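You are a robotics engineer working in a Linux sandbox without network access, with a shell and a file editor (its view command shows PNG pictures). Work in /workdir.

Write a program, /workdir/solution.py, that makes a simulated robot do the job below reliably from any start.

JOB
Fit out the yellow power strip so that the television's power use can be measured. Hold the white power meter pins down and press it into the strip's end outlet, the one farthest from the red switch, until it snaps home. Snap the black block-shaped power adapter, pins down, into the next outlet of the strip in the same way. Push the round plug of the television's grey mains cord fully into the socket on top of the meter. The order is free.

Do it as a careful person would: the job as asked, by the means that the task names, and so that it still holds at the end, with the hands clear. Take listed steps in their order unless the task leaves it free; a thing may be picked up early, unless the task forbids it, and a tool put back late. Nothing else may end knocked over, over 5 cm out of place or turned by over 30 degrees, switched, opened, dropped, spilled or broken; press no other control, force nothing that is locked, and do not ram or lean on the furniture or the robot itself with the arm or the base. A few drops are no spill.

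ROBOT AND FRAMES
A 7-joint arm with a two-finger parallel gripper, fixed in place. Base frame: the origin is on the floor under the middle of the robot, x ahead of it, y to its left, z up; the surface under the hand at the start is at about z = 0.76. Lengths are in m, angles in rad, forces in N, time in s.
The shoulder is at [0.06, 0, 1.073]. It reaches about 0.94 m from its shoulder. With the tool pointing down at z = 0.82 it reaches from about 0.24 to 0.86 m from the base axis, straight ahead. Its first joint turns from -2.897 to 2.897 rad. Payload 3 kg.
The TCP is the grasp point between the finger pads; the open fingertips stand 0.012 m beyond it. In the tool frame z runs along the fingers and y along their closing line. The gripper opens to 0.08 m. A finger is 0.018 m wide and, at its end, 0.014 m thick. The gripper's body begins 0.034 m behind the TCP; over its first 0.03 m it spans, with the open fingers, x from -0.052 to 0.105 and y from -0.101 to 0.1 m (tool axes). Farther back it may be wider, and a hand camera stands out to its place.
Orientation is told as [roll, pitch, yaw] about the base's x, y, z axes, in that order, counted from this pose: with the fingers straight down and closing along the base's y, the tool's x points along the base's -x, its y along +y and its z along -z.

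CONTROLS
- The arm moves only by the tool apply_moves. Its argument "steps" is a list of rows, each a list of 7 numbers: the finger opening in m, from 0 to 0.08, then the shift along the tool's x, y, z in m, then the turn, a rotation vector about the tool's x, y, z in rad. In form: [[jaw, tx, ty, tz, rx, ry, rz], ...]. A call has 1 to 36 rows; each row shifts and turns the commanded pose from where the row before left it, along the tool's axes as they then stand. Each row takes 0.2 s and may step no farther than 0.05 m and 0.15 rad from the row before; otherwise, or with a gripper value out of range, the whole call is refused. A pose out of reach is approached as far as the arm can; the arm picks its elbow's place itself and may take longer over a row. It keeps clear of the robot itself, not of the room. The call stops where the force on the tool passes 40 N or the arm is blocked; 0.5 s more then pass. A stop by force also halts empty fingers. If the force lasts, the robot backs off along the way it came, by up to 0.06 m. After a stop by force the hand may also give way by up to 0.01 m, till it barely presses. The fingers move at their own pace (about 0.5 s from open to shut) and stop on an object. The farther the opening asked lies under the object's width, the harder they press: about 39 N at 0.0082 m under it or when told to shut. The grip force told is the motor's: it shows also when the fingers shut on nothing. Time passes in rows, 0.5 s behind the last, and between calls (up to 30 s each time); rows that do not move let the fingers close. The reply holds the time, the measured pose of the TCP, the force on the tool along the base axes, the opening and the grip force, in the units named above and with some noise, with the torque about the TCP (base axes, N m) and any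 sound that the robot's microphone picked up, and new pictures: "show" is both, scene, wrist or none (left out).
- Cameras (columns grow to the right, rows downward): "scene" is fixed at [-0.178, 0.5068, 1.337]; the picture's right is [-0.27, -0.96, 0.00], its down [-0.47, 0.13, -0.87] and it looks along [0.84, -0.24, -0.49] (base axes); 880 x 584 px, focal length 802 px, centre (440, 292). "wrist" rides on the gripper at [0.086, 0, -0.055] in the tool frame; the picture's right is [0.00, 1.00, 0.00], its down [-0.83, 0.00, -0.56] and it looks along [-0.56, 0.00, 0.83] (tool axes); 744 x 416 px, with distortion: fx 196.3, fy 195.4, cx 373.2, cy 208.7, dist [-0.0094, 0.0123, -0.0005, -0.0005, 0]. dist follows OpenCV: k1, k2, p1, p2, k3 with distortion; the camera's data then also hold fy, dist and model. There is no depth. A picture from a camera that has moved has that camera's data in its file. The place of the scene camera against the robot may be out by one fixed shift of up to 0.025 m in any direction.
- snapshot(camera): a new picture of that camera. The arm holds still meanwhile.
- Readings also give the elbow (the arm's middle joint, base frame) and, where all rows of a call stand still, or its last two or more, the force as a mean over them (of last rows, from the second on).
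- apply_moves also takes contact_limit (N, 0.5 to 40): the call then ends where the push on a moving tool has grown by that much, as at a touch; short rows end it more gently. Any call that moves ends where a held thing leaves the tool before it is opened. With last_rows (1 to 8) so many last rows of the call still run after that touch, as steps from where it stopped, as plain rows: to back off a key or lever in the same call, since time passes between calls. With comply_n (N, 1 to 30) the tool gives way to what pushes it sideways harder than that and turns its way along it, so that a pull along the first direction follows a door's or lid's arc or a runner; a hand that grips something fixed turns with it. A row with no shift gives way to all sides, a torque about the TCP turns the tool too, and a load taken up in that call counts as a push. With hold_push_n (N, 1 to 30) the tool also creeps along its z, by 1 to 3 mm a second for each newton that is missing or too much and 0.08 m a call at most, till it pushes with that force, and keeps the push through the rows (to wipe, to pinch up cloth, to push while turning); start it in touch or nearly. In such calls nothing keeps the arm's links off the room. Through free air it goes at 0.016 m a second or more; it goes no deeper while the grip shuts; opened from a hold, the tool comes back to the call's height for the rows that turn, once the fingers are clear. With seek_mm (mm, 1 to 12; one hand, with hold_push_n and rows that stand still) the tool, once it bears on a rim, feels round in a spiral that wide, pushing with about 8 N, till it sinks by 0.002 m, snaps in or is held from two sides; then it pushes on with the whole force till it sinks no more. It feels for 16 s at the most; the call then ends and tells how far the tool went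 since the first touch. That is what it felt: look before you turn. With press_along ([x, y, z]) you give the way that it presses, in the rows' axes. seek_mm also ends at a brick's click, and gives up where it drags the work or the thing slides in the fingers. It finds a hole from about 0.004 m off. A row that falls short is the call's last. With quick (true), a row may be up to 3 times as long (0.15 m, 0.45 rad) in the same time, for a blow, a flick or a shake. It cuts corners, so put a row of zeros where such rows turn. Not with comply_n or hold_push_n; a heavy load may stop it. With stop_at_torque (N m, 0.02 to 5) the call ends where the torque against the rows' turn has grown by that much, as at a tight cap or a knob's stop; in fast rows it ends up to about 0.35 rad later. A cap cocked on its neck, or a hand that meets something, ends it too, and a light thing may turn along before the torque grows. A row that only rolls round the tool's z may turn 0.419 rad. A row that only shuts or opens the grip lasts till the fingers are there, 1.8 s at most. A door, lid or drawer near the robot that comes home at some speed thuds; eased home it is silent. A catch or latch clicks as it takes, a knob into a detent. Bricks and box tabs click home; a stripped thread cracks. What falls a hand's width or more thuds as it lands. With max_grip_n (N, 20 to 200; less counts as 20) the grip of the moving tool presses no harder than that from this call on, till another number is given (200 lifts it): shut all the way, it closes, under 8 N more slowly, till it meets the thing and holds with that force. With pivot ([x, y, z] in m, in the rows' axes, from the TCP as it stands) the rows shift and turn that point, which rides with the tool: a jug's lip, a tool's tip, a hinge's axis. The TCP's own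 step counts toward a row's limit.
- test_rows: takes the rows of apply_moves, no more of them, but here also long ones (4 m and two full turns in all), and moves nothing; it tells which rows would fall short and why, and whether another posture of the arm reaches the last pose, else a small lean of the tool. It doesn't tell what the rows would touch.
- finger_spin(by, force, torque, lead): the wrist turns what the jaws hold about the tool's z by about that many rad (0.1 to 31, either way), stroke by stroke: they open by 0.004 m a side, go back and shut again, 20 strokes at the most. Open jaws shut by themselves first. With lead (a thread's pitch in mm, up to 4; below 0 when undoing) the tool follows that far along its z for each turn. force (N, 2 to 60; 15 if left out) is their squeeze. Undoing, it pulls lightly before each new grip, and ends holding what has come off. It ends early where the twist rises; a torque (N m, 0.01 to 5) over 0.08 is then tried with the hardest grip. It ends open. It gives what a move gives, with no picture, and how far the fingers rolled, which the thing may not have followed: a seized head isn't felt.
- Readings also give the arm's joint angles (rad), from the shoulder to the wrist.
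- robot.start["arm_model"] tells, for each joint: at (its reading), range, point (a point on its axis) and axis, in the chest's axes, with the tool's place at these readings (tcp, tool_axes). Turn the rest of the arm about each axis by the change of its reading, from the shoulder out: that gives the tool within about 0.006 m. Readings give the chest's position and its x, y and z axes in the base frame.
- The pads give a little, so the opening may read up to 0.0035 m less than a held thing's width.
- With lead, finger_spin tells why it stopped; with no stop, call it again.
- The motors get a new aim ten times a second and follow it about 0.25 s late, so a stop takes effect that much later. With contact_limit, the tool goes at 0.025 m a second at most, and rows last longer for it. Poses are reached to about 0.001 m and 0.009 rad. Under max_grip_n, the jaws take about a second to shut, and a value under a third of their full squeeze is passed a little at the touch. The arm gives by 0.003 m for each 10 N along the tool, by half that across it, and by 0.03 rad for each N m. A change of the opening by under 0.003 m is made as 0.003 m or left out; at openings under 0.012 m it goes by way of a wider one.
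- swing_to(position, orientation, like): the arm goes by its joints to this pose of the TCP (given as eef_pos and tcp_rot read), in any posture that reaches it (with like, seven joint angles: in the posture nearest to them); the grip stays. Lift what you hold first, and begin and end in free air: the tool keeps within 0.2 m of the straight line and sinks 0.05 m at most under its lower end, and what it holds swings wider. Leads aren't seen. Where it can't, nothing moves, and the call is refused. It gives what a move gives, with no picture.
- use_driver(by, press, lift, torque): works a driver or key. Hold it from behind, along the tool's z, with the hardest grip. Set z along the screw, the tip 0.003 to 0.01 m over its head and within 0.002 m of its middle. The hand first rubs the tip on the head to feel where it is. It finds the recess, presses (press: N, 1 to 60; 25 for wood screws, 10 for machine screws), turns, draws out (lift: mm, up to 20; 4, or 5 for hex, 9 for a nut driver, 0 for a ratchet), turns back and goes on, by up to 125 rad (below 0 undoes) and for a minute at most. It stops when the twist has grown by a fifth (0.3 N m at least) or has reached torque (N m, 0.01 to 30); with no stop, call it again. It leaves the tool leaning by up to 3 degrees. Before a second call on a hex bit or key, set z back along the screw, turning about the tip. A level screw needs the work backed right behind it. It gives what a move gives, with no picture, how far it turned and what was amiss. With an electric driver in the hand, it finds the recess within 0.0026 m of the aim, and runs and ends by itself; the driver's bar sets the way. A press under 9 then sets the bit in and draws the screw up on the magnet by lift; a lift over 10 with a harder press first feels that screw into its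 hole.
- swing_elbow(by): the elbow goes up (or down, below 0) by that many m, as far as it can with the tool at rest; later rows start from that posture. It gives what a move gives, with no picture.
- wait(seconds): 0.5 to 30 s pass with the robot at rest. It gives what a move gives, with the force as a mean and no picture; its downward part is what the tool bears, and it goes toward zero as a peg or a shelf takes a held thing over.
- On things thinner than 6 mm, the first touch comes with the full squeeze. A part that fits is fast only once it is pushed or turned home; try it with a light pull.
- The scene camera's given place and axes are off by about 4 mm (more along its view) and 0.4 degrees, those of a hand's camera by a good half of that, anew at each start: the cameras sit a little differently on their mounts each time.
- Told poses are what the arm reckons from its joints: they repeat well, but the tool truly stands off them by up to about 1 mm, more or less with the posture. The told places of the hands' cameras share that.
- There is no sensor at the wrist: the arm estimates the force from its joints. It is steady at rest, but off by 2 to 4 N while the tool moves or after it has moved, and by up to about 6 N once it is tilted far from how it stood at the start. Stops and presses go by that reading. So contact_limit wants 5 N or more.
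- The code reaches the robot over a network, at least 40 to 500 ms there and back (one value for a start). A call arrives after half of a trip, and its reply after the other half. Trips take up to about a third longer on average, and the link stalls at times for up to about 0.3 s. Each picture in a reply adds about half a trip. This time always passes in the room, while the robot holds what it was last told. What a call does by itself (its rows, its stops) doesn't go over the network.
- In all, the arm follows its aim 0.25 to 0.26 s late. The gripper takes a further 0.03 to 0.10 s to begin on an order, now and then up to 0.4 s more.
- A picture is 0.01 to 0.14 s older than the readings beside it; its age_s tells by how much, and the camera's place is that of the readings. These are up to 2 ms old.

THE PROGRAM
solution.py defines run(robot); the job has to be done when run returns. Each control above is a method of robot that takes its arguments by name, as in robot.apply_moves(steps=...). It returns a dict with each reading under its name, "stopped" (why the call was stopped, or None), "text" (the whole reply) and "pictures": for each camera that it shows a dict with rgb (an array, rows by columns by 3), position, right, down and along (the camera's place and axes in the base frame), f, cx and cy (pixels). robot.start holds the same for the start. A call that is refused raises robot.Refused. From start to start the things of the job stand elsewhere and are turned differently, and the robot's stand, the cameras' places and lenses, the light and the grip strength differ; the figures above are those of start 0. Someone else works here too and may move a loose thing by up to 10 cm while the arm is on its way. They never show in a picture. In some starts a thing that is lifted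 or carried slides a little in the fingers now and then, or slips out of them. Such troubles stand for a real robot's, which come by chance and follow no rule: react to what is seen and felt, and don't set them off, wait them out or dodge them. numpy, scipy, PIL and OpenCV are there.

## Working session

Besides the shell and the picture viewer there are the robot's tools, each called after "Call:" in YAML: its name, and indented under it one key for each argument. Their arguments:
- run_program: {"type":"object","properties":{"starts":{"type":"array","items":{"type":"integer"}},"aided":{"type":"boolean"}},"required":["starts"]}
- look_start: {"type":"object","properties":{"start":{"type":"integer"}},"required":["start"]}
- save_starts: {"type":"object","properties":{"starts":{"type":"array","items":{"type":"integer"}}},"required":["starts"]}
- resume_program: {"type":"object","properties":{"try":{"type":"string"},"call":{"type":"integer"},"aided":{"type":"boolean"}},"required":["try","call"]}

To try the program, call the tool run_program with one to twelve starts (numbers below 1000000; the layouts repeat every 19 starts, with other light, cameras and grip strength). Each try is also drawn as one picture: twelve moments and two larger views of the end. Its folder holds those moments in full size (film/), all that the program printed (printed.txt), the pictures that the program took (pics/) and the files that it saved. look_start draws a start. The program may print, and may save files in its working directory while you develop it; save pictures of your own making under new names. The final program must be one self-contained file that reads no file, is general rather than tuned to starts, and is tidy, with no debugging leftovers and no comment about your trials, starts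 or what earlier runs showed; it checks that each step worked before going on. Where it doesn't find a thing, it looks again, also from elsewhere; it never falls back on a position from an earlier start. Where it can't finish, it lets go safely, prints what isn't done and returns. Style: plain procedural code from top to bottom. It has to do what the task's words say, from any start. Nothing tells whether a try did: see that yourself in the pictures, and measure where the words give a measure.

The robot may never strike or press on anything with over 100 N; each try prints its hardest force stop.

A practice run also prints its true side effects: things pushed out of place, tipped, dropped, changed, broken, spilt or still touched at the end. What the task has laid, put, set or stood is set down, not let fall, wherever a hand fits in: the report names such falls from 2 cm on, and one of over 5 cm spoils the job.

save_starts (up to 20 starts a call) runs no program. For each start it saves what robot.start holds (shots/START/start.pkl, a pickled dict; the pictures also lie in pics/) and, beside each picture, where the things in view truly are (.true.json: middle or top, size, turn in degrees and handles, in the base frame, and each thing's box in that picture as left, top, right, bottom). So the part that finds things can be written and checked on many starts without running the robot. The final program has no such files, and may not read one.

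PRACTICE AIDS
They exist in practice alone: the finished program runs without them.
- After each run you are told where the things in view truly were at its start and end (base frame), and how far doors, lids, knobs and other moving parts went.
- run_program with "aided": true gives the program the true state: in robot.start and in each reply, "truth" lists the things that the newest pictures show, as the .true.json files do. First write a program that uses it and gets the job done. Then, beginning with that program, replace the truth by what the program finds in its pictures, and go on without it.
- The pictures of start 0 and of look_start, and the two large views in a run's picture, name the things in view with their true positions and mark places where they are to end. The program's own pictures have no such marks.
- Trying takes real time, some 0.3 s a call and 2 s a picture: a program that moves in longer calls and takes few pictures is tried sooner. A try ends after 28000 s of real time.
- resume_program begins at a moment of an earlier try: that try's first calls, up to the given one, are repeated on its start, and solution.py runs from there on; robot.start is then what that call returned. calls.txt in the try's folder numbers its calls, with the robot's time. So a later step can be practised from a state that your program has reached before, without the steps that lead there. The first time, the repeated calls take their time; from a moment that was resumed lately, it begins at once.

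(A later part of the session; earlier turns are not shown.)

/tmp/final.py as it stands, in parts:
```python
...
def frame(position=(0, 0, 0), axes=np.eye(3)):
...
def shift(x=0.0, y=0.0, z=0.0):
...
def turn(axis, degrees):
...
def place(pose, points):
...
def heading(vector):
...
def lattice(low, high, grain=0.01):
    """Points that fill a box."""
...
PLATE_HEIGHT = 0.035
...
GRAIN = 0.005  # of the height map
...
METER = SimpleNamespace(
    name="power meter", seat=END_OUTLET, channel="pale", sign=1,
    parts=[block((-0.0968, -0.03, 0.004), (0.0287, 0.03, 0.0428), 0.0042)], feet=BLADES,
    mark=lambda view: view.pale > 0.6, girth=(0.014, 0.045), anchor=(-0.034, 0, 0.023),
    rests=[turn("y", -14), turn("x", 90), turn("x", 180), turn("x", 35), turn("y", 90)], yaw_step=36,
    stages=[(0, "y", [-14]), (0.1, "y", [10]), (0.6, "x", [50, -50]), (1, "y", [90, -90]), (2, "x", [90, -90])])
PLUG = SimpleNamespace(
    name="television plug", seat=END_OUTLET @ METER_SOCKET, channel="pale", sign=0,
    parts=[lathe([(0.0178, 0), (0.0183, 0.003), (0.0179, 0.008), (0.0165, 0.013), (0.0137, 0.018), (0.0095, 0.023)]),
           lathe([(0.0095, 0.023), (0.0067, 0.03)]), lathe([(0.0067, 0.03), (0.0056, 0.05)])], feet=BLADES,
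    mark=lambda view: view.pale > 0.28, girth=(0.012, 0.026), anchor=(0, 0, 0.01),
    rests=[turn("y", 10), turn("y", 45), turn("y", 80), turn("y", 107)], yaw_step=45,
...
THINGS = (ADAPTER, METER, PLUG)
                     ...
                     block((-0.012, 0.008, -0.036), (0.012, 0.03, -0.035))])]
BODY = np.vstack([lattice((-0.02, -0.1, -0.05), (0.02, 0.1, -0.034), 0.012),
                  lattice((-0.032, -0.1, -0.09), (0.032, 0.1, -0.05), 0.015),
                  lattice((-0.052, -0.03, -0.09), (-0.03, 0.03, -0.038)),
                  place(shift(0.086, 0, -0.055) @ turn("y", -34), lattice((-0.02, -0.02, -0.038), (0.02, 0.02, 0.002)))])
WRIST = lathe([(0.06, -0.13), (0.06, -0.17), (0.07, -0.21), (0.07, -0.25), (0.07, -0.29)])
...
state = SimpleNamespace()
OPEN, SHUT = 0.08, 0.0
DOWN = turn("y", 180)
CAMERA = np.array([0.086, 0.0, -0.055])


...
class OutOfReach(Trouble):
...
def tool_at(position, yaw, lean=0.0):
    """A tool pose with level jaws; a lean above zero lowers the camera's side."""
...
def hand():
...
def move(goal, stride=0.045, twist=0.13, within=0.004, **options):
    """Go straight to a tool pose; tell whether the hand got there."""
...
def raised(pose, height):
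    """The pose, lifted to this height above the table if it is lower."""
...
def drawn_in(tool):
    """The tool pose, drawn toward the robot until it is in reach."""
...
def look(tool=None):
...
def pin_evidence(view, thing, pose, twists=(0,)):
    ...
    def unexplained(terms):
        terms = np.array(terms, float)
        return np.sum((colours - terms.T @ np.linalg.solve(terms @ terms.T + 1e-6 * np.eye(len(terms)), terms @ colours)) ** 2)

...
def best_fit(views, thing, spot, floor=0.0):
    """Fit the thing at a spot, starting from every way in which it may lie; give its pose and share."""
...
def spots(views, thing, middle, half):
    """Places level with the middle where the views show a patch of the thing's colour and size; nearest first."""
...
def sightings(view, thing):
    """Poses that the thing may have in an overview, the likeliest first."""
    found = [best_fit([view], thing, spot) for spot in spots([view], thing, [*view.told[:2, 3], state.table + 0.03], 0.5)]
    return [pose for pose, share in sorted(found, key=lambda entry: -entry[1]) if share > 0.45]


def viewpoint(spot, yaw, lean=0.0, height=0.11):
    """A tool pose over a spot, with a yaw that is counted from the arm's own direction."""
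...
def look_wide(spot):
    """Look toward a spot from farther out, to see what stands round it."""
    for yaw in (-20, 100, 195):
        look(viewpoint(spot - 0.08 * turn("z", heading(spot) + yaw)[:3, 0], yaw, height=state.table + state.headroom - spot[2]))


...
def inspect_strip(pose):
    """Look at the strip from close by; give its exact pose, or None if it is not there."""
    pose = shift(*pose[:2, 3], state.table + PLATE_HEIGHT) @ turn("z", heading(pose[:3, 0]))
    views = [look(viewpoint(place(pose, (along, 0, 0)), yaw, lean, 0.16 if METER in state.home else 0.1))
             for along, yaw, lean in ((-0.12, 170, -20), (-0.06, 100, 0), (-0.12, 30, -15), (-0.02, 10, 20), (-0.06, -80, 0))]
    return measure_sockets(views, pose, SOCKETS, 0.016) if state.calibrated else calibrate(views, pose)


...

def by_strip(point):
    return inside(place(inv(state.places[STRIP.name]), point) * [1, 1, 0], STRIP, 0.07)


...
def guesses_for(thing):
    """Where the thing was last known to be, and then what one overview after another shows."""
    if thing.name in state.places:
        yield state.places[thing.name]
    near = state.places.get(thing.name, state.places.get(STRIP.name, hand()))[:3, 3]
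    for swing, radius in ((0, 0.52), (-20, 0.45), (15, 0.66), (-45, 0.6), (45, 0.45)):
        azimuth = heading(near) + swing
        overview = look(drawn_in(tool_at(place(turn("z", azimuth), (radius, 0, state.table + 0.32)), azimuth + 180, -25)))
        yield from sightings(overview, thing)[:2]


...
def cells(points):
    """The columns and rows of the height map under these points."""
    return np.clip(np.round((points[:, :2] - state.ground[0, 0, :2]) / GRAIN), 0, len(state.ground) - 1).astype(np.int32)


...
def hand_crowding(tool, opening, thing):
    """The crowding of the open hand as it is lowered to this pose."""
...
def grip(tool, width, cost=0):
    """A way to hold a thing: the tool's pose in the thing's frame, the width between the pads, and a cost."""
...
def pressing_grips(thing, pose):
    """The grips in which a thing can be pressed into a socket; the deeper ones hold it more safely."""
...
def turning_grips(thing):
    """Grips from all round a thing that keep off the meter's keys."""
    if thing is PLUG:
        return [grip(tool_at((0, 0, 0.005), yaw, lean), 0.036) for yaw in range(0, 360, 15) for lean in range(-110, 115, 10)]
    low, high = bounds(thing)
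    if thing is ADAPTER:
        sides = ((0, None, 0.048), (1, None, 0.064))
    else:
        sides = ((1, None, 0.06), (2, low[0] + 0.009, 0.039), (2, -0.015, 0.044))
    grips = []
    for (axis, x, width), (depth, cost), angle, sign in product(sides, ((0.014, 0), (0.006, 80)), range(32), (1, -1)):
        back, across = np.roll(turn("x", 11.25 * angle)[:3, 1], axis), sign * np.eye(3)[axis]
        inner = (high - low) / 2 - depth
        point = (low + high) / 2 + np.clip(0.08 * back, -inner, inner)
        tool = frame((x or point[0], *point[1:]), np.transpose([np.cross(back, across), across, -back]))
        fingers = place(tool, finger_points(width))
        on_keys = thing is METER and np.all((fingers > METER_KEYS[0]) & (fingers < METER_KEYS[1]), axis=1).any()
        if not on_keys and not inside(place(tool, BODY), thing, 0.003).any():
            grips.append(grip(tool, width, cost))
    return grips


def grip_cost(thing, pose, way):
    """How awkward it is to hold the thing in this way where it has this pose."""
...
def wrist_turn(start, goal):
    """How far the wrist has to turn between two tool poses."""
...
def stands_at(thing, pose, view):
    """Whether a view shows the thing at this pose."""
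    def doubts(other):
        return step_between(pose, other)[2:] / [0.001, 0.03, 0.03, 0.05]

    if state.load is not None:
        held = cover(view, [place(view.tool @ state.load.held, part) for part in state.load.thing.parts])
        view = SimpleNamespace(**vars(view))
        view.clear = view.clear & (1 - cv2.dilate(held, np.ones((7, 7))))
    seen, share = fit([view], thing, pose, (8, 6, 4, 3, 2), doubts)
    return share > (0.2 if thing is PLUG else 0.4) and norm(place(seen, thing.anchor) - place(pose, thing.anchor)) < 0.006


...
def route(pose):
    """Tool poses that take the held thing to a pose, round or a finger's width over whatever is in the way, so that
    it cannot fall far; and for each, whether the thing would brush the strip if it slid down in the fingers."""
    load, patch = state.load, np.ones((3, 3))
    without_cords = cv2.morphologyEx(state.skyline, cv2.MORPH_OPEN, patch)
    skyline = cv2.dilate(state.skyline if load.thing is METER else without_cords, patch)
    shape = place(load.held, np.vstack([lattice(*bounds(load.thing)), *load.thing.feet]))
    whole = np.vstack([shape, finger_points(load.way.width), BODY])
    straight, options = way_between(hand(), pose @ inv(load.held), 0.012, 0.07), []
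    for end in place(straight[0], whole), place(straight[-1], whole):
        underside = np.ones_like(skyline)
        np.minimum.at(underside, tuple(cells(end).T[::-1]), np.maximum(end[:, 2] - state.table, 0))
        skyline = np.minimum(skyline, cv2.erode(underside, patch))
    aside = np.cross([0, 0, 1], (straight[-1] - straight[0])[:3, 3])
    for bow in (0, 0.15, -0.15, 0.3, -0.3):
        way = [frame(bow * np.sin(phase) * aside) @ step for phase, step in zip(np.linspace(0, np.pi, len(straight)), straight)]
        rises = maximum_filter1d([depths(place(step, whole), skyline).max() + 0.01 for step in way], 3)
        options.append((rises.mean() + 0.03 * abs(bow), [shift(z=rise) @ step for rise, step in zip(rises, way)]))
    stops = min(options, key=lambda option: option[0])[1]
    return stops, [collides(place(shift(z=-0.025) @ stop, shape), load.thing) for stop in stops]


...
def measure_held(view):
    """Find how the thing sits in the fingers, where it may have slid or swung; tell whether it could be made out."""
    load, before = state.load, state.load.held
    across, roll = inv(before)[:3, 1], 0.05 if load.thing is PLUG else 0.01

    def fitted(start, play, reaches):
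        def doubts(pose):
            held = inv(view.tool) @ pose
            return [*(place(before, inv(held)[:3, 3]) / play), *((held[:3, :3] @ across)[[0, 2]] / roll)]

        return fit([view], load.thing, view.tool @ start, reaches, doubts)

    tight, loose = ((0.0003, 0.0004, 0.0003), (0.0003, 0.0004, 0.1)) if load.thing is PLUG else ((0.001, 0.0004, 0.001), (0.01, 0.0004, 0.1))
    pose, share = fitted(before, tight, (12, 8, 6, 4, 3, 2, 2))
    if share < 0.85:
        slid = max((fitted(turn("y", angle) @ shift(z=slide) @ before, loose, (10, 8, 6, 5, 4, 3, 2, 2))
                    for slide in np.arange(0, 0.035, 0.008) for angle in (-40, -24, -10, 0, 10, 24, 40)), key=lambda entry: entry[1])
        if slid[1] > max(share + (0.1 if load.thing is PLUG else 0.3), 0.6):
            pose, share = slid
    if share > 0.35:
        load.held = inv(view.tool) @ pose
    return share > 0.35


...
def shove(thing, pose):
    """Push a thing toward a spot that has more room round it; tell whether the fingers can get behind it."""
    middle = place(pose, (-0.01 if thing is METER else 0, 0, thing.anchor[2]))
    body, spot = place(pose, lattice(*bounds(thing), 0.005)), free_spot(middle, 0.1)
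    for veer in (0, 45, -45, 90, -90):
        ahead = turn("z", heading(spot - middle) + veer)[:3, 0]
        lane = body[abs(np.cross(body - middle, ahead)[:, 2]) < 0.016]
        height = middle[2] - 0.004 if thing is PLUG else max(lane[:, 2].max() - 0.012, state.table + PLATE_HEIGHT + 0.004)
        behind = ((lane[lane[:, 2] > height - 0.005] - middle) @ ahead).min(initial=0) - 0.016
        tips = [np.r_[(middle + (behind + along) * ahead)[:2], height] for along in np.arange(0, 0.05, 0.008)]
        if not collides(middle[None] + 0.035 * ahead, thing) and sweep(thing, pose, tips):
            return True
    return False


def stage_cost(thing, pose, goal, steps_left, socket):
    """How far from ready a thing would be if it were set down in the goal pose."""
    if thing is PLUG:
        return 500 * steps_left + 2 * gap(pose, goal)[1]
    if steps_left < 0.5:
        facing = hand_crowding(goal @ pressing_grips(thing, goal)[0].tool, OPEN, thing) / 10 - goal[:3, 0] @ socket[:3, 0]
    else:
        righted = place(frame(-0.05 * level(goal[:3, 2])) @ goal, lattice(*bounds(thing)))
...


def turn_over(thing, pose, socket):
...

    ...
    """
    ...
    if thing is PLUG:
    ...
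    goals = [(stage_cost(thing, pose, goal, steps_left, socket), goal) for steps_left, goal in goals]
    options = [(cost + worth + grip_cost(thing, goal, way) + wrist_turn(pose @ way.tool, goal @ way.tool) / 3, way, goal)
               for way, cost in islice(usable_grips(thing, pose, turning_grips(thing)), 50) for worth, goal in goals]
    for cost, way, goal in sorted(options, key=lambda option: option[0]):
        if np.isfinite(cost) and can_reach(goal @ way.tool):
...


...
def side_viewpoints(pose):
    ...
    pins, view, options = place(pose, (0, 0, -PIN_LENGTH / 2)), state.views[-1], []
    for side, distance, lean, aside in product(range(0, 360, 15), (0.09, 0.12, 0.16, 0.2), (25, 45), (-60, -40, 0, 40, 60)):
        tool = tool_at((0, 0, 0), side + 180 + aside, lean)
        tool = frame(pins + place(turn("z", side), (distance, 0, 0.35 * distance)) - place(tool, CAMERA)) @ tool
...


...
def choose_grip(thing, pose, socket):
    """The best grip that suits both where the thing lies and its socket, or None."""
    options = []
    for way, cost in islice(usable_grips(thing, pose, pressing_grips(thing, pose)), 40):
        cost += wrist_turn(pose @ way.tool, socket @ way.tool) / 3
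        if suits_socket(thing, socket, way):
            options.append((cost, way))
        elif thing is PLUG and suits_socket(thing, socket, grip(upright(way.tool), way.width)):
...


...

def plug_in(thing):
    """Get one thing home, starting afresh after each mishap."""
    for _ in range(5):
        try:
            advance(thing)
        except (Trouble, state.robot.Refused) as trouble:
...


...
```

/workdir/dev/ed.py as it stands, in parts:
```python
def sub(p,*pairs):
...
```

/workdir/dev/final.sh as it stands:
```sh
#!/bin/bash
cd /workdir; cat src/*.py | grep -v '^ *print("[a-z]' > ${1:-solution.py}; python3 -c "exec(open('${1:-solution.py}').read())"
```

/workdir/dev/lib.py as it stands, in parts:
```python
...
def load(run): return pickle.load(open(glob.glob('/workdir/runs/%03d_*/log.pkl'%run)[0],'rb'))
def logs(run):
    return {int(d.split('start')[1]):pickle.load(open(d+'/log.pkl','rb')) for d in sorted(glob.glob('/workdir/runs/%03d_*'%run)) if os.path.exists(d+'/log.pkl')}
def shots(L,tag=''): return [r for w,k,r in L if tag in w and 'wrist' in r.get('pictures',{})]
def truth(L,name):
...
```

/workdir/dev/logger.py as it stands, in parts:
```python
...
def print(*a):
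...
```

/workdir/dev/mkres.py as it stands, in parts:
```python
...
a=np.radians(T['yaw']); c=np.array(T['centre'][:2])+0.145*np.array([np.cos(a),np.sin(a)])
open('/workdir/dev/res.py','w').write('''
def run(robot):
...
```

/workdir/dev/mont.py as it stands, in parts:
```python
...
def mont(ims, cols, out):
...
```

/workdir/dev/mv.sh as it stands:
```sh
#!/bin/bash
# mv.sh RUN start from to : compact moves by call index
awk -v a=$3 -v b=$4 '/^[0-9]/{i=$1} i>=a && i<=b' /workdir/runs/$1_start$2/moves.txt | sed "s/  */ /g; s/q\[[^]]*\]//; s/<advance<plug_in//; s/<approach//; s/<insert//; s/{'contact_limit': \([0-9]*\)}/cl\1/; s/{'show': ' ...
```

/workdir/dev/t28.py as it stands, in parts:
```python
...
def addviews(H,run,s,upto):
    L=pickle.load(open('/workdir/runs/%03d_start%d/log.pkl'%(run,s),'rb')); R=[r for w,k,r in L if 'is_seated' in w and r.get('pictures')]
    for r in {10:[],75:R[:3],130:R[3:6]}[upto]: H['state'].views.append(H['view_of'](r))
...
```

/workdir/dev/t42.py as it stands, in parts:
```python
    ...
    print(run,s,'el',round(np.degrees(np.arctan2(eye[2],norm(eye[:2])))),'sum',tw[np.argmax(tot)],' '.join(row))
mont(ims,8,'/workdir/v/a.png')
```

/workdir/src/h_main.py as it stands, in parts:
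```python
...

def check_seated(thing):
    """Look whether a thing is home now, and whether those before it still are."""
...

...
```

```bash
cd /workdir; cat > /tmp/e.py <<'E'
import sys; sys.path.insert(0,'/workdir/dev')
from ed import sub
sub('b_things.py',
('''                  place(shift(0.086, 0, -0.055) @ turn("y", -34), lattice((-0.02, -0.02, -0.038), (0.02, 0.02, 0.002)))])''',
 '''                  place(frame(CAMERA) @ turn("y", -34), lattice((-0.02, -0.02, -0.038), (0.02, 0.02, 0.002)))])'''),
('''BODY = np.vstack''','''CAMERA = np.array([0.086, 0.0, -0.055])
BODY = np.vstack'''))
sub('c_arm.py',('''CAMERA = np.array([0.086, 0.0, -0.055])
''',''))
sub('d_see.py',
('''        return np.sum((colours - terms.T @ np.linalg.solve(terms @ terms.T + 1e-6 * np.eye(len(terms)), terms @ colours)) ** 2)''',
'''        weights = np.linalg.solve(terms @ terms.T + 1e-6 * np.eye(len(terms)), terms @ colours)
        return np.sum((colours - terms.T @ weights) ** 2)'''))
sub('e_find.py',
('''    found = [best_fit([view], thing, spot) for spot in spots([view], thing, [*view.told[:2, 3], state.table + 0.03], 0.5)]''',
'''    below = [*view.told[:2, 3], state.table + 0.03]
    found = [best_fit([view], thing, spot) for spot in spots([view], thing, below, 0.5)]'''),
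('''        look(viewpoint(spot - 0.08 * turn("z", heading(spot) + yaw)[:3, 0], yaw, height=state.table + state.headroom - spot[2]))''',
'''        back = spot - 0.08 * turn("z", heading(spot) + yaw)[:3, 0]
        look(viewpoint(back, yaw, height=state.table + state.headroom - spot[2]))'''),
('''    views = [look(viewpoint(place(pose, (along, 0, 0)), yaw, lean, 0.16 if METER in state.home else 0.1))
             for along, yaw, lean in ((-0.12, 170, -20), (-0.06, 100, 0), (-0.12, 30, -15), (-0.02, 10, 20), (-0.06, -80, 0))]''',
'''    stations = (-0.12, 170, -20), (-0.06, 100, 0), (-0.12, 30, -15), (-0.02, 10, 20), (-0.06, -80, 0)
    views = [look(viewpoint(place(pose, (along, 0, 0)), yaw, lean, 0.16 if METER in state.home else 0.1))
             for along, yaw, lean in stations]'''),
('''        overview = look(drawn_in(tool_at(place(turn("z", azimuth), (radius, 0, state.table + 0.32)), azimuth + 180, -25)))
        yield from sightings(overview, thing)[:2]''',
'''        lookout = tool_at(place(turn("z", azimuth), (radius, 0, state.table + 0.32)), azimuth + 180, -25)
        yield from sightings(look(drawn_in(lookout)), thing)[:2]'''),
('''def by_strip(point):
''','''def by_strip(point):
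    """Whether a point lies over the strip or close beside it."""
'''))
sub('f_grasp.py',
('''    return np.clip(np.round((points[:, :2] - state.ground[0, 0, :2]) / GRAIN), 0, len(state.ground) - 1).astype(np.int32)''',
'''    counts = np.round((points[:, :2] - state.ground[0, 0, :2]) / GRAIN)
    return np.clip(counts, 0, len(state.ground) - 1).astype(np.int32)'''),
('''        return [grip(tool_at((0, 0, 0.005), yaw, lean), 0.036) for yaw in range(0, 360, 15) for lean in range(-110, 115, 10)]''',
'''        return [grip(tool_at((0, 0, 0.005), yaw, lean), 0.036)
                for yaw in range(0, 360, 15) for lean in range(-110, 115, 10)]'''),
('''    return share > (0.2 if thing is PLUG else 0.4) and norm(place(seen, thing.anchor) - place(pose, thing.anchor)) < 0.006''',
'''    moved = norm(place(seen, thing.anchor) - place(pose, thing.anchor))
    return share > (0.2 if thing is PLUG else 0.4) and moved < 0.006'''),
('''        way = [frame(bow * np.sin(phase) * aside) @ step for phase, step in zip(np.linspace(0, np.pi, len(straight)), straight)]''',
'''        way = [frame(bow * part * aside) @ step for part, step in zip(arch, straight)]'''),
('''    aside = np.cross([0, 0, 1], (straight[-1] - straight[0])[:3, 3])
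''','''    aside = np.cross([0, 0, 1], (straight[-1] - straight[0])[:3, 3])
    arch = np.sin(np.linspace(0, np.pi, len(straight)))
'''),
('''    tight, loose = ((0.0003, 0.0004, 0.0003), (0.0003, 0.0004, 0.1)) if load.thing is PLUG else ((0.001, 0.0004, 0.001), (0.01, 0.0004, 0.1))
''','''    if load.thing is PLUG:
        tight, loose = (0.0003, 0.0004, 0.0003), (0.0003, 0.0004, 0.1)
    else:
        tight, loose = (0.001, 0.0004, 0.001), (0.01, 0.0004, 0.1)
'''),
('''        slid = max((fitted(turn("y", angle) @ shift(z=slide) @ before, loose, (10, 8, 6, 5, 4, 3, 2, 2))
                    for slide in np.arange(0, 0.035, 0.008) for angle in (-40, -24, -10, 0, 10, 24, 40)), key=lambda entry: entry[1])
''','''        starts = [turn("y", angle) @ shift(z=slide) @ before
                  for slide in np.arange(0, 0.035, 0.008) for angle in (-40, -24, -10, 0, 10, 24, 40)]
        slid = max((fitted(start, loose, (10, 8, 6, 5, 4, 3, 2, 2)) for start in starts), key=lambda entry: entry[1])
'''),
('''        height = middle[2] - 0.004 if thing is PLUG else max(lane[:, 2].max() - 0.012, state.table + PLATE_HEIGHT + 0.004)
''','''        under_top = max(lane[:, 2].max() - 0.012, state.table + PLATE_HEIGHT + 0.004)
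        height = middle[2] - 0.004 if thing is PLUG else under_top
'''),
('''        facing = hand_crowding(goal @ pressing_grips(thing, goal)[0].tool, OPEN, thing) / 10 - goal[:3, 0] @ socket[:3, 0]
''','''        crowd = hand_crowding(goal @ pressing_grips(thing, goal)[0].tool, OPEN, thing)
        facing = crowd / 10 - goal[:3, 0] @ socket[:3, 0]
'''),
('''    options = [(cost + worth + grip_cost(thing, goal, way) + wrist_turn(pose @ way.tool, goal @ way.tool) / 3, way, goal)
               for way, cost in islice(usable_grips(thing, pose, turning_grips(thing)), 50) for worth, goal in goals]
''','''    options = []
    for (way, cost), (worth, goal) in product(islice(usable_grips(thing, pose, turning_grips(thing)), 50), goals):
        effort = grip_cost(thing, goal, way) + wrist_turn(pose @ way.tool, goal @ way.tool) / 3
        options.append((cost + worth + effort, way, goal))
'''))
sub('f_plug.py',
('''    for side, distance, lean, aside in product(range(0, 360, 15), (0.09, 0.12, 0.16, 0.2), (25, 45), (-60, -40, 0, 40, 60)):
''','''    distances, leans, asides = (0.09, 0.12, 0.16, 0.2), (25, 45), (-60, -40, 0, 40, 60)
    for side, distance, lean, aside in product(range(0, 360, 15), distances, leans, asides):
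'''))
sub('h_main.py',
('''                plug_in(thing)
    for thing in THINGS:
''','''                plug_in(thing)
    with suppress(OutOfReach):
        move(drawn_in(raised(hand(), 0.3)), within=0.01)
    for thing in THINGS:
'''))
E
python3 /tmp/e.py; dev/final.sh /tmp/final.py;  grep -nE '.{121,}' /tmp/final.py; cat > dev/d9.py <<'E'

# practice: the socket is not where it was believed to be
_CAP=800
_ins=insert; _done=set()
def insert(socket):
    t=state.load.thing
    if t.name not in _done:
        _done.add(t.name)
        g=np.random.default_rng(int(state.robot.start['eef_pos'][0]*1e4)+len(_done))
        d=g.choice([0.02,0.035,0.05]); a=heading(-socket[:3,3])+g.uniform(-90,90)
        socket=frame(d*turn('z',a)[:3,0])@socket@turn('z',g.uniform(-6,6)); print('FALSE SOCKET',d,round(a))
    return _ins(socket)
E
dev/build.sh dev/d9.py
```

```text
(no output)
```

Call:
run_program:
  starts: [125,128]
  aided: true

```text
start 125: the program ran to its end; ended at 584 s after 335 calls; force stops 0; side effects: none; picture: runs/039_start125/film.png
truly, at the start (base frame, m): second board outlet middle [0.493, 0.57, 0.794], turned -33.0 degrees; right board outlet middle [0.6, 0.5, 0.794], turned -33.0 degrees; television plug middle [0.497, 0.233, 0.793], turned -105.0 degrees; meter outlet middle [0.427, 0.336, 0.82], turned -52.0 degrees; power meter middle [0.409, 0.359, 0.782], turned -52.0 degrees; meter reset key middle [0.416, 0.381, 0.81], slid to -0.0 (shut 0.0, open 0.001); light pen plug middle [0.732, 0.168, 0.767], turned 45.0 degrees; meter mode key middle [0.402, 0.4, 0.804], slid to -0.0 (shut 0.0, open 0.001)
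truly, at the end (base frame, m): television plug middle [0.606, 0.498, 0.858], turned -33.0 degrees; meter outlet middle [0.604, 0.497, 0.838], turned -33.0 degrees; meter reset key middle [0.579, 0.536, 0.84], slid to -0.0 (shut 0.0, open 0.001); meter mode key middle [0.559, 0.549, 0.84], slid to -0.0 (shut 0.0, open 0.001); power meter middle [0.574, 0.516, 0.809], turned -33.0 degrees; power adapter middle [0.493, 0.565, 0.811], turned -33.0 degrees; gamepad plug middle [0.756, 0.521, 0.791], turned -91.0 degrees; power board middle [0.481, 0.578, 0.777], turned -33.0 degrees; console power switch middle [0.862, 0.434, 0.832], slid to 0.012 (shut 0.0, open 0.012); gamepad cord middle [0.772, 0.595, 0.767]; console reset button middle [0.862, 0.402, 0.831], slid to -0.0 (shut 0.0, open 0.003); game cartridge middle [0.901, 0.474, 0.828], turned -91.0 degrees; sixteen-bit game console middle [0.891, 0.474, 0.794], turned -91.0 degrees; phono plug middle [0.719, 0.736, 0.765], turned -37.0 degrees; adapter cord middle [0.785, 0.702, 0.771]; power board switch middle [0.35, 0.662, 0.796], turned to 12.0 degrees (shut -12.0, open 12.0)
truly, parts that move: meter reset key slides from 0 (shut) to 1 (open) mm: -0 at the start, -0 to -0 on the way, -0 at the end; meter mode key slides from 0 (shut) to 1 (open) mm: -0 at the start, -0 to -0 on the way, -0 at the end; console reset button slides from 0 (shut) to 3 (open) mm: -0 at the start, -0 to -0 on the way, -0 at the end; console power switch slides from 0 (shut) to 12 (open) mm: 12 at the start, 12 to 12 on the way, 12 at the end; power board switch turns from -12 (shut) to 12 (open) degrees: 12 at the start, 12 to 12 on the way, 12 at the end; universal remote mute key slides from 0 (shut) to 1 (open) mm: -0 at the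 start, -0 to -0 on the way, -0 at the end; universal remote louder key slides from 0 (shut) to 1 (open) mm: -0 at the start, -0 to -0 on the way, -0 at the end; television remote power key slides from 0 (shut) to 1 (open) mm: -0 at the start, -0 to -0 on the way, -0 at the end

start 128: the program ran to its end; ended at 523 s after 317 calls; force stops 0; side effects: none; picture: runs/039_start128/film.png
truly, at the start (base frame, m): second board outlet middle [0.528, 0.605, 0.794], turned -33.0 degrees; right board outlet middle [0.635, 0.536, 0.794], turned -33.0 degrees; television plug middle [0.675, 0.225, 0.793], turned 122.0 degrees; meter outlet middle [0.462, 0.372, 0.82], turned -52.0 degrees; meter reset key middle [0.451, 0.417, 0.81], slid to -0.0 (shut 0.0, open 0.001); meter mode key middle [0.437, 0.435, 0.804], slid to -0.0 (shut 0.0, open 0.001); power meter middle [0.445, 0.394, 0.782], turned -52.0 degrees; power adapter middle [0.414, 0.542, 0.791], turned -45.0 degrees; power board middle [0.514, 0.615, 0.777], turned -33.0 degrees
truly, at the end (base frame, m): television plug middle [0.64, 0.536, 0.857], turned -33.0 degrees; meter outlet middle [0.639, 0.535, 0.838], turned -33.0 degrees; meter reset key middle [0.614, 0.574, 0.84], slid to -0.0 (shut 0.0, open 0.001); meter mode key middle [0.593, 0.587, 0.84], slid to -0.0 (shut 0.0, open 0.001); power meter middle [0.609, 0.555, 0.809], turned -33.0 degrees; power adapter middle [0.527, 0.603, 0.811], turned -33.0 degrees; power board middle [0.515, 0.615, 0.777], turned -33.0 degrees; gamepad plug middle [0.791, 0.557, 0.791], turned -91.0 degrees; console power switch middle [0.897, 0.47, 0.832], slid to 0.012 (shut 0.0, open 0.012); gamepad cord middle [0.808, 0.63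, 0.767]; console reset button middle [0.897, 0.438, 0.831], slid to -0.0 (shut 0.0, open 0.003); game cartridge middle [0.936, 0.509, 0.828], turned -91.0 degrees; power board switch middle [0.384, 0.699, 0.796], turned to 12.0 degrees (shut -12.0, open 12.0); sixteen-bit game console middle [0.926, 0.509, 0.794], turned -91.0 degrees; phono plug middle [0.754, 0.771, 0.765], turned -37.0 degrees; adapter cord middle [0.82, 0.737, 0.771]
truly, parts that move: meter reset key slides from 0 (shut) to 1 (open) mm: -0 at the start, -0 to -0 on the way, -0 at the end; meter mode key slides from 0 (shut) to 1 (open) mm: -0 at the start, -0 to -0 on the way, -0 at the end; power board switch turns from -12 (shut) to 12 (open) degrees: 12 at the start, 12 to 12 on the way, 12 at the end; console power switch slides from 0 (shut) to 12 (open) mm: 12 at the start, 12 to 12 on the way, 12 at the end; console reset button slides from 0 (shut) to 3 (open) mm: -0 at the start, -0 to -0 on the way, -0 at the end; television remote power key slides from 0 (shut) to 1 (open) mm: -0 at the start, -0 to -0 on the way, -0 at the end; television remote one key slides from 0 (shut) to 1 (open) mm: -0 at the start, -0 to -0 on the way, -0 at the end; television remote source key slides from 0 (shut) to 1 (open) mm: -0 at the start, -0 to -0 on the way, -0 at the end
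```

```bash
cd /workdir; dev/q.sh 039 | cut -c1-170 | head -70
```

```text
=== 039_start125
39 inspect adapter 0.86 [0.38 0.507 0.8 ] 1 -0.001
52 FALSE SOCKET 0.02 -83
61 socket 0 [-11.6 16.1 0. 0. 0. -3.1]
137 FALSE SOCKET 0.035 -206
152 socket 1 [34.2 7.2 0. 0. 0. 5.1]
217 inspect television plug 0.86 [0.498 0.234 0.787] 1 -0.001
265 twist 7 0.64 3.48 1.55 yaw -106 dyaw -1
265 take television plug yaw 124.0 lean 0 theta 0 crowd 0
272 FALSE SOCKET 0.035 -57
281 socket 1 [-31.7 15.2 0. 0. 0. -1.8]
295 press 32 1.7 [-6.6, -4.0, 29.8]
304 press 35 snap 1.1 [-7.6, -4.3, 31.1]
=== 039_start128
35 inspect adapter 0.85 [0.414 0.541 0.799] 1 -0.0
48 FALSE SOCKET 0.05 -130
55 socket 1 [2.9 50. 0. 0. 0. 3.2]
137 FALSE SOCKET 0.02 -90
146 socket 7 [-10.8 17.1 0. 0. 0. -1.9]
213 in socket television plug 0.56
213 inspect television plug 0.94 [0.675 0.225 0.787] 0 0.0
255 twist 6 0.77 2.3 0.75 yaw 124 dyaw 2
255 take television plug yaw 144.0 lean 0 theta 0 crowd 0
262 FALSE SOCKET 0.02 -75
275 socket 1 [-14.3 13.4 0. 0. 0. 0. ]
```

```bash
cd /workdir; grep -h "## press" runs/0{27,28,30,36,39}_*/moves.txt | awk '{print $3, ($4=="snap"||$4~/snap/)?"snap":"no"}' | sort | uniq -c; W=200 dev/mv.sh 039 125 286 308 | cut -c1-150
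```

```text
      5 32 no
     69 32 snap
      1 35 no
      3 35 snap
      1 38 no
286 move<carry<transport cl12 n1 p[0.5812, 0.4901, 0.9103] r[ 0.2 -2.8 -164.2] F[-0.1, 0.0, -0.4] op0.0106  
 ## socket 0 [-0.2 -0.2 0. 0. 0. -0.1]
287 look<insert<advance  n1 p[0.5811, 0.4901, 0.9109] r[ 0.1 -2.8 -164.2] F[0.0, 0.0, -0.3] op0.0106  
 ## held 0.73 [-0. 0. 0. 0. -1. 0.1]
 ## truth plug: dyaw 1 tilt 3/1 d [1. 1. 1.]
288 move<carry<insert<advance cl12 n3 p[0.6036, 0.4974, 0.9091] r[ 0.4 -3.8 -164.2] F[-0.9, 0.6, 0.2] op0.0106  
289 move<carry<feel_in<insert cl12 n1 p[0.6039, 0.4959, 0.9025] r[ 0. -3.9 -163.7] F[-1.2, -0.5, 0.7] op0.0106  
290 move<carry<feel_in<insert cl12 n1 p[0.6039, 0.4974, 0.9029] r[ 0.6 -3.8 -163.8] F[-1.0, -1.1, 1.0] op0.0106  
291 move<carry<feel_in<insert cl12 n1 p[0.604, 0.4973, 0.9028] r[ 0.1 -3.9 -163.8] F[-1.3, -1.1, 0.9] op0.0106  
292 lower<feel_in<insert<advance cl6 n6 p[0.6039, 0.4975, 0.9001] r[ 0.1 -3.9 -163.8] F[-1.1, -1.2, 1.4] op0.0106  stopped in row 5: the force on the 
 ## touch 17.3
293 feel_in<insert<advance {'hold_push_n': 12, 'seek_mm': 4} n3 p[0.6058, 0.4965, 0.8892] r[ -0.4 -3.5 -163.4] F[-0.6, 0.2, 1.8] op0.0108  stopped in 
 ## seek [1.6 1.3 6.4 0.7 0.3 0.5] it sank and bears again, or is held from t
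294 lower<press_home<insert<advance cl32 n12 p[0.6069, 0.4981, 0.8845] r[ -0.4 -2.8 -163.5] F[-6.6, -4.5, 30.1] op0.0108  
295 press_home<insert<advance  n2 p[0.607, 0.4981, 0.8845] r[ -0.5 -2.8 -163.4] F[-6.6, -4.0, 29.8] op0.0108  
 ## press 32 1.7 [-6.6, -4.0, 29.8]
296 bear<press_home<insert  n1 p[0.607, 0.4981, 0.8845] r[ -0.5 -2.8 -163.4] F[-6.5, -3.9, 29.9] op0.0108  
297 bear<press_home<insert<advance  n1 p[0.6069, 0.498, 0.8845] r[ -0.6 -2.9 -163.4] F[-2.1, 0.1, 15.0] op0.0108  
298 bear<press_home<insert  n1 p[0.6069, 0.498, 0.8845] r[ -0.6 -2.9 -163.4] F[-2.0, 0.0, 15.2] op0.0108  
299 bear<press_home<insert<advance  n1 p[0.6068, 0.4979, 0.8845] r[ -0.6 -3. -163.4] F[0.5, 2.2, 8.3] op0.0108  
300 bear<press_home<insert  n1 p[0.6068, 0.4978, 0.8845] r[ -0.6 -3. -163.4] F[0.4, 2.1, 8.6] op0.0108  
301 bear<press_home<insert<advance  n1 p[0.6064, 0.4973, 0.8847] r[ -0.6 -3.1 -163.4] F[1.0, 2.6, 3.9] op0.0108  
302 bear<press_home<insert  n1 p[0.6063, 0.4973, 0.8847] r[ -0.6 -3.1 -163.4] F[0.8, 2.5, 4.1] op0.0108  
303 lower<press_home<insert<advance cl35 n9 p[0.6063, 0.4978, 0.8839] r[ -0.5 -2.8 -163.4] F[-7.8, -4.3, 31.2] op0.0108  snap
304 press_home<insert<advance  n2 p[0.6064, 0.4979, 0.8839] r[ -0.5 -2.8 -163.4] F[-7.6, -4.3, 31.1] op0.0108  
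 ## press 35 snap 1.1 [-7.6, -4.3, 31.1]
305 bear<press_home<insert  n1 p[0.6064, 0.498, 0.8839] r[ -0.5 -2.8 -163.4] F[-7.6, -4.5, 31.3] op0.0108  
306 bear<press_home<insert<advance  n1 p[0.6063, 0.4979, 0.8839] r[ -0.5 -2.8 -163.4] F[-3.3, -0.6, 16.4] op0.0108  
307 bear<press_home<insert  n1 p[0.6063, 0.4979, 0.8839] r[ -0.5 -2.9 -163.4] F[-3.1, -0.5, 16.5] op0.0108  
308 bear<press_home<insert<advance  n1 p[0.6061, 0.4977, 0.884] r[ -0.5 -2.9 -163.3] F[-0.5, 1.6, 8.2] op0.0108  
```

```bash
cd /workdir; grep -H "## press" runs/0{25,26,27,28,30,36,39}_*/moves.txt | grep -v "32 snap" | sed 's/moves.txt:   ##//'; echo; grep -h -B2 "## press 32 snap" runs/0{28,30,36,39}_*/moves.txt | grep "^[0-9]* lower" | sed -E 's/.* (n[0-9]+) .*F\[([^]]*)\] op([0-9.]*) q\[[^]]*\] *(stopped in row [0-9]+)?.*/\3 \1 \2 \4/' | sort | awk '{printf "%s|", $0}' | sed 's/stopped in row/@/g'
```

```text
runs/025_start17/ press 32  3.1 [-2.9, 2.7, 6.5]
runs/025_start17/ press 35 snap 2.8 [-4.7, -0.1, 8.8]
runs/026_start10/ press 32  9.4 [-3.2, -0.9, 5.2]
runs/026_start10/ press 35  7.9 [-1.5, -1.3, 5.3]
runs/026_start10/ press 38  5.2 [-1.5, -1.4, 6.9]
runs/026_start16/ press 32  7.6 [-2.9, 1.7, 6.6]
runs/026_start16/ press 35  7.4 [-4.2, -1.6, 6.6]
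runs/026_start16/ press 38  7.2 [-3.2, 0.2, 3.8]
runs/026_start16/ press 32  7.6 [-1.8, 0.4, 4.3]
runs/026_start16/ press 35  7.3 [-1.7, 1.2, 4.3]
runs/026_start16/ press 38  7.2 [-1.2, -0.1, -0.5]
runs/026_start9/ press 32  1.9 [-5.2, -3.4, 29.9]
runs/026_start9/ press 35  1.8 [-7.5, -3.6, 31.9]
runs/026_start9/ press 38  1.7 [-8.3, -4.5, 34.0]
runs/028_start16/ press 32  2.2 [1.8, 2.7, 3.3]
runs/028_start16/ press 35  2.1 [-7.4, -3.6, 33.6]
runs/028_start16/ press 38  2.3 [-7.8, -4.0, 35.2]
runs/028_start2/ press 32  -0.3 [-3.1, -2.3, 22.8]
runs/030_start114/ press 32  4.4 [-2.2, -5.2, 2.3]
runs/030_start114/ press 35 snap 0.2 [-9.1, -15.0, 31.9]
runs/030_start132/ press 32  1.0 [-6.0, -7.9, 25.9]
runs/030_start132/ press 35 snap 0.8 [-6.5, -7.9, 33.0]
runs/039_start125/ press 32  1.7 [-6.6, -4.0, 29.8]
runs/039_start125/ press 35 snap 1.1 [-7.6, -4.3, 31.1]

0.0104 n11 -2.6, -2.5, 28.0 |0.0105 n12 -4.4, -5.6, 25.8 |0.0105 n12 1.4, -1.9, 28.0 |0.0105 n14 -2.3, 1.1, -6.2 @ 14|0.0106 n11 -0.8, -3.9, 31.5 |0.0106 n13 -0.9, -0.5, 4.1 @ 13|0.0106 n13 -4.5, -6.3, 29.0 |0.0107 n12 -1.1, -2.4, 4.5 @ 12|0.0107 n12 -2.6, -7.2, 29.0 |0.0108 n11 -0.7, -2.0, 1.2 @ 11|0.0108 n11 1.4, -6.6, 32.5 |0.0108 n12 -3.2, -3.8, 3.2 @ 12|0.0108 n12 -7.2, -6.7, 28.5 |0.0108 n12 8.8, 2.8, 32.7 |0.0109 n12 -2.2, -2.1, 8.4 @ 12|0.0109 n12 -3.7, -4.7, 27.3 |0.0109 n12 -6.6, -4.9, 30.3 |0.011 n12 -0.7, -2.1, 6.6 @ 12|0.011 n12 -5.5, -5.8, 30.2 |0.0111 n12 -5.1, -8.4, 27.4 |0.0112 n12 -1.0, -2.4, 4.5 @ 12|0.0477 n11 1.4, -2.9, -0.1 @ 11|0.0477 n14 -3.2, -5.3, 2.7 @ 14|0.0478 n11 -2.9, -1.2, 3.3 @ 10|0.0478 n11 -5.2, -6.0, 26.3 |0.0478 n11 2.1, 0.5, 0.5 @ 11|0.0479 n11 -1.3, -1.5, 3.5 @ 11|0.0479 n11 -1.5, -1.0, 3.5 @ 11|0.0479 n11 -2.1, -2.2, 2.4 @ 11|0.0479 n11 -4.6, -8.9, 23.5 |0.0479 n11 -6.0, -7.9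, 28.8 |0.0479 n11 -6.3, -9.5, 26.8 |0.0479 n11 -6.8, -6.8, 26.2 |0.0479 n11 -7.0, -7.7, 25.3 |0.0479 n11 -7.2, -8.8, 25.6 |0.0479 n11 -7.5, -7.9, 24.8 |0.0479 n11 -7.9, -7.4, 26.4 |0.0479 n11 0.5, -1.5, -6.9 @ 11|0.0479 n12 -0.4, -3.7, -3.0 @ 11|0.0479 n14 -1.3, -1.9, 2.4 @ 14|0.0479 n14 -3.0, -1.5, 1.7 @ 13|0.048 n11 -1.2, -0.4, 3.0 @ 11|0.048 n12 -5.6, -9.0, 23.3 |0.048 n12 -5.7, -7.6, 25.5 |0.0597 n10 -2.2, -1.1, 4.7 @ 10|0.0598 n10 -10.0, -8.4, 28.2 |0.0598 n10 -2.4, -2.0, 3.7 @ 10|0.0598 n10 -2.7, -0.7, 4.8 @ 10|0.0598 n10 -4.1, -4.2, 3.5 @ 10|0.0598 n10 -5.4, -1.6, 1.6 @ 10|0.0598 n10 -9.5, -7.1, 24.8 |0.0598 n10 -9.7, -9.3, 26.8 |0.0598 n13 -2.4, -4.0, 6.6 @ 13|0.0598 n13 1.2, -5.3, 2.2 @ 13|0.0598 n13 2.3, -0.8, 0.4 @ 13|0.0598 n9 -2.8, -2.5, 3.9 @ 9|0.0598 n9 -3.8, -6.4, 1.3 @ 9|0.0599 n10 -10.5, -11.8, 29.1 |0.0599 n10 -3.3, -4.1, 2.8 @ 10|0.0599 n10 -4.2, -2.1, 3.2 @ 10|0.0599 n10 -4.2, -7.2, 2.3 @ 10|0.0599 n10 -9.0, -9.0, 26.1 |0.0599 n10 0.6, -1.8, 2.0 @ 10|0.0599 n13 -1.5, -3.7, 0.6 @ 13|0.06 n10 -4.4, -5.1, 5.9 @ 10|0.06 n13 -0.4, -2.7, 2.3 @ 13|0.0601 n10 -0.8, 1.6, 0.2 @ 10|0.0601 n10 -7.8, -10.2, 25.5 |0.0601 n13 -7.3, -7.7, 24.3 |
```

```bash
cd /workdir; for r in 026_start9 028_start16 028_start2 030_start132; do echo == $r; grep -n "snap\|## press\|## seek\|## touch\|## seated" runs/$r/moves.txt | sed -E 's/ q\[[^]]*\]//; s/ r\[[^]]*\]//' | cut -c1-140 | tail -n 14; done
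```

```text
== 026_start9
183:   ## touch 9.4
184:140 lower<press_home<advance<plug_in {'contact_limit': 32} n13 | t241 p[0.6344, 0.463, 0.8153] F[-2.6, -2.7, 3.7] op0.0598 stopped in ro
186:   ## press 32 snap 0.6 [2.5, -1.4, 1.7]
202:   ## seated power meter 0.93
287:   ## touch 17.1
289:   ## seek [ 0.   0.3 16.7  0.3 -0.4  0.3] 
302:   ## touch 16.9
304:   ## seek [ 2.  -0.7 16.7  0.6  0.7  2.6] 
317:   ## touch 17.0
319:   ## seek [ 1.8  1.7  6.2  0.6 -0.1  0.2]  it sank and bears again, or is held from t
322:   ## press 32  1.9 [-5.2, -3.4, 29.9]
332:   ## press 35  1.8 [-7.5, -3.6, 31.9]
342:   ## press 38  1.7 [-8.3, -4.5, 34.0]
364:   ## seated television plug 0.8
== 028_start16
89:68 lower<press_home<insert<advance<plug_in {'contact_limit': 32} n11 | t118 p[0.4934, 0.4964, 0.8152] F[2.1, 0.5, 0.5] op0.0478 stopped i
91:   ## press 32 snap 0.5 [4.2, 3.4, -0.6]
107:   ## seated adapter 0.8
259:   ## touch 16.9
261:   ## seek [ 1.  -0.6  2.8 -0.1 -0.3 -0.6]  it sank and bears again, or is held from t
262:205 lower<press_home<insert<advance<plug_in {'contact_limit': 32} n10 | t352 p[0.5986, 0.4284, 0.8161] F[-0.8, 1.6, 0.2] op0.0601 stoppe
264:   ## press 32 snap 1.3 [-0.6, 1.6, -1.1]
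281:   ## seated power meter 0.93
457:   ## touch 17.2
459:   ## seek [ 0.1  3.1  6.5  0.1 -0.5 -0.4]  it sank and bears again, or is held from t
462:   ## press 32  2.2 [1.8, 2.7, 3.3]
466:   ## press 35  2.1 [-7.4, -3.6, 33.6]
476:   ## press 38  2.3 [-7.8, -4.0, 35.2]
504:   ## seated television plug 0.79
== 028_start2
362:   ## seek [-0.3  0.8 16.8  0.5  0.3  1.1] 
374:   ## touch 17.0
376:   ## seek [ 0.9  0.  16.4  0.5 -0.2 -0.1] 
388:   ## touch 16.7
390:   ## seek [-0.5  1.3 15.9  0.1  0.1  1. ] 
402:   ## touch 16.2
404:   ## seek [-0.3  0.6 15.8  0.6  0.  -0.3] 
416:   ## touch 15.7
418:   ## seek [-0.6  0.3 15.6  0.1  0.1 -1.1] 
429:   ## touch 15.5
431:   ## seek [1.3 0.2 4.6 1.  0.3 0.3]  it sank and bears again, or is held from t
434:   ## press 32  -0.3 [-3.1, -2.3, 22.8]
436:339 bear<press_home<insert<advance<plug_in {} n1 | t628 p[0.6758, 0.4979, 0.8944] F[-1.5, 0.7, 12.8] op0.0096  snap
458:   ## seated television plug 0.83
== 030_start132
85:   ## seek [ 1.1 -2.   5.7  0.7  0.8 -0.2]  it sank and bears again, or is held from t
88:   ## press 32  1.0 [-6.0, -7.9, 25.9]
94:74 lower<press_home<insert<advance<plug_in {'contact_limit': 35} n9 | t137 p[0.4923, 0.6369, 0.815] F[-6.8, -8.5, 33.2] op0.0479  snap
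96:   ## press 35 snap 0.8 [-6.5, -7.9, 33.0]
118:   ## seated adapter 0.8
194:   ## touch 8.4
195:156 lower<press_home<insert<advance<plug_in {'contact_limit': 32} n13 | t289 p[0.5982, 0.5731, 0.8154] F[1.2, -5.3, 2.2] op0.0598 stoppe
197:   ## press 32 snap 1.1 [1.8, -4.7, 1.7]
214:   ## seated power meter 0.93
378:   ## touch 17.2
380:   ## seek [-0.8  1.2  6.8 -0.4 -0.2 -1.1]  it sank and bears again, or is held from t
381:296 lower<press_home<insert<advance<plug_in {'contact_limit': 32} n12 | t566 p[0.6036, 0.5721, 0.8829] F[-2.6, -7.2, 29.0] op0.0107  sna
383:   ## press 32 snap 1.3 [-2.4, -7.3, 28.8]
407:   ## seated television plug 0.84
```

```bash
cd /workdir/dev; cat > t51.py <<'E'
from lib import *
import cv2
ims=[]
for run,s in ((26,9),(28,16),(28,2),(39,125)):
    L=logs(run)[s]
    idx=[i for i,(w,k,r) in enumerate(L) if ('check_seated' in w or 'is_seated' in w) and r.get('pictures')][-3:]
    for i in idx:
        im=L[i][2]['pictures']['wrist']['rgb'][60:330,200:544,::-1].copy(); cv2.putText(im,'%d/%d %d'%(run,s,i),(3,14),0,.5,(0,0,255)); ims.append(im)
    P=[x for x in L[idx[-1]][2]['truth'] if x['name'] in('television plug','meter outlet')]; print(run,s,[(p['centre'],p.get('tilt'),p['yaw']) for p in P], [k for k in P[0]])
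mont(ims,3,'/workdir/v/a.png')
E
python3 t51.py
```

```text
26 9 [([0.641, 0.46, 0.858], 4, -34.0), ([0.639, 0.459, 0.838], 0, -34.0)] ['name', 'centre', 'size', 'yaw', 'tilt', 'foot_top_z']
28 16 [([0.6, 0.421, 0.858], 4, -34.0), ([0.599, 0.419, 0.838], 0, -34.0)] ['name', 'centre', 'size', 'yaw', 'tilt', 'foot_top_z']
28 2 [([0.675, 0.498, 0.858], 2, -33.0), ([0.674, 0.498, 0.838], 0, -33.0)] ['name', 'centre', 'size', 'yaw', 'tilt', 'foot_top_z']
39 125 [([0.606, 0.498, 0.858], 2, -33.0), ([0.604, 0.497, 0.838], 0, -33.0)] ['name', 'centre', 'size', 'yaw', 'tilt', 'foot_top_z']
```

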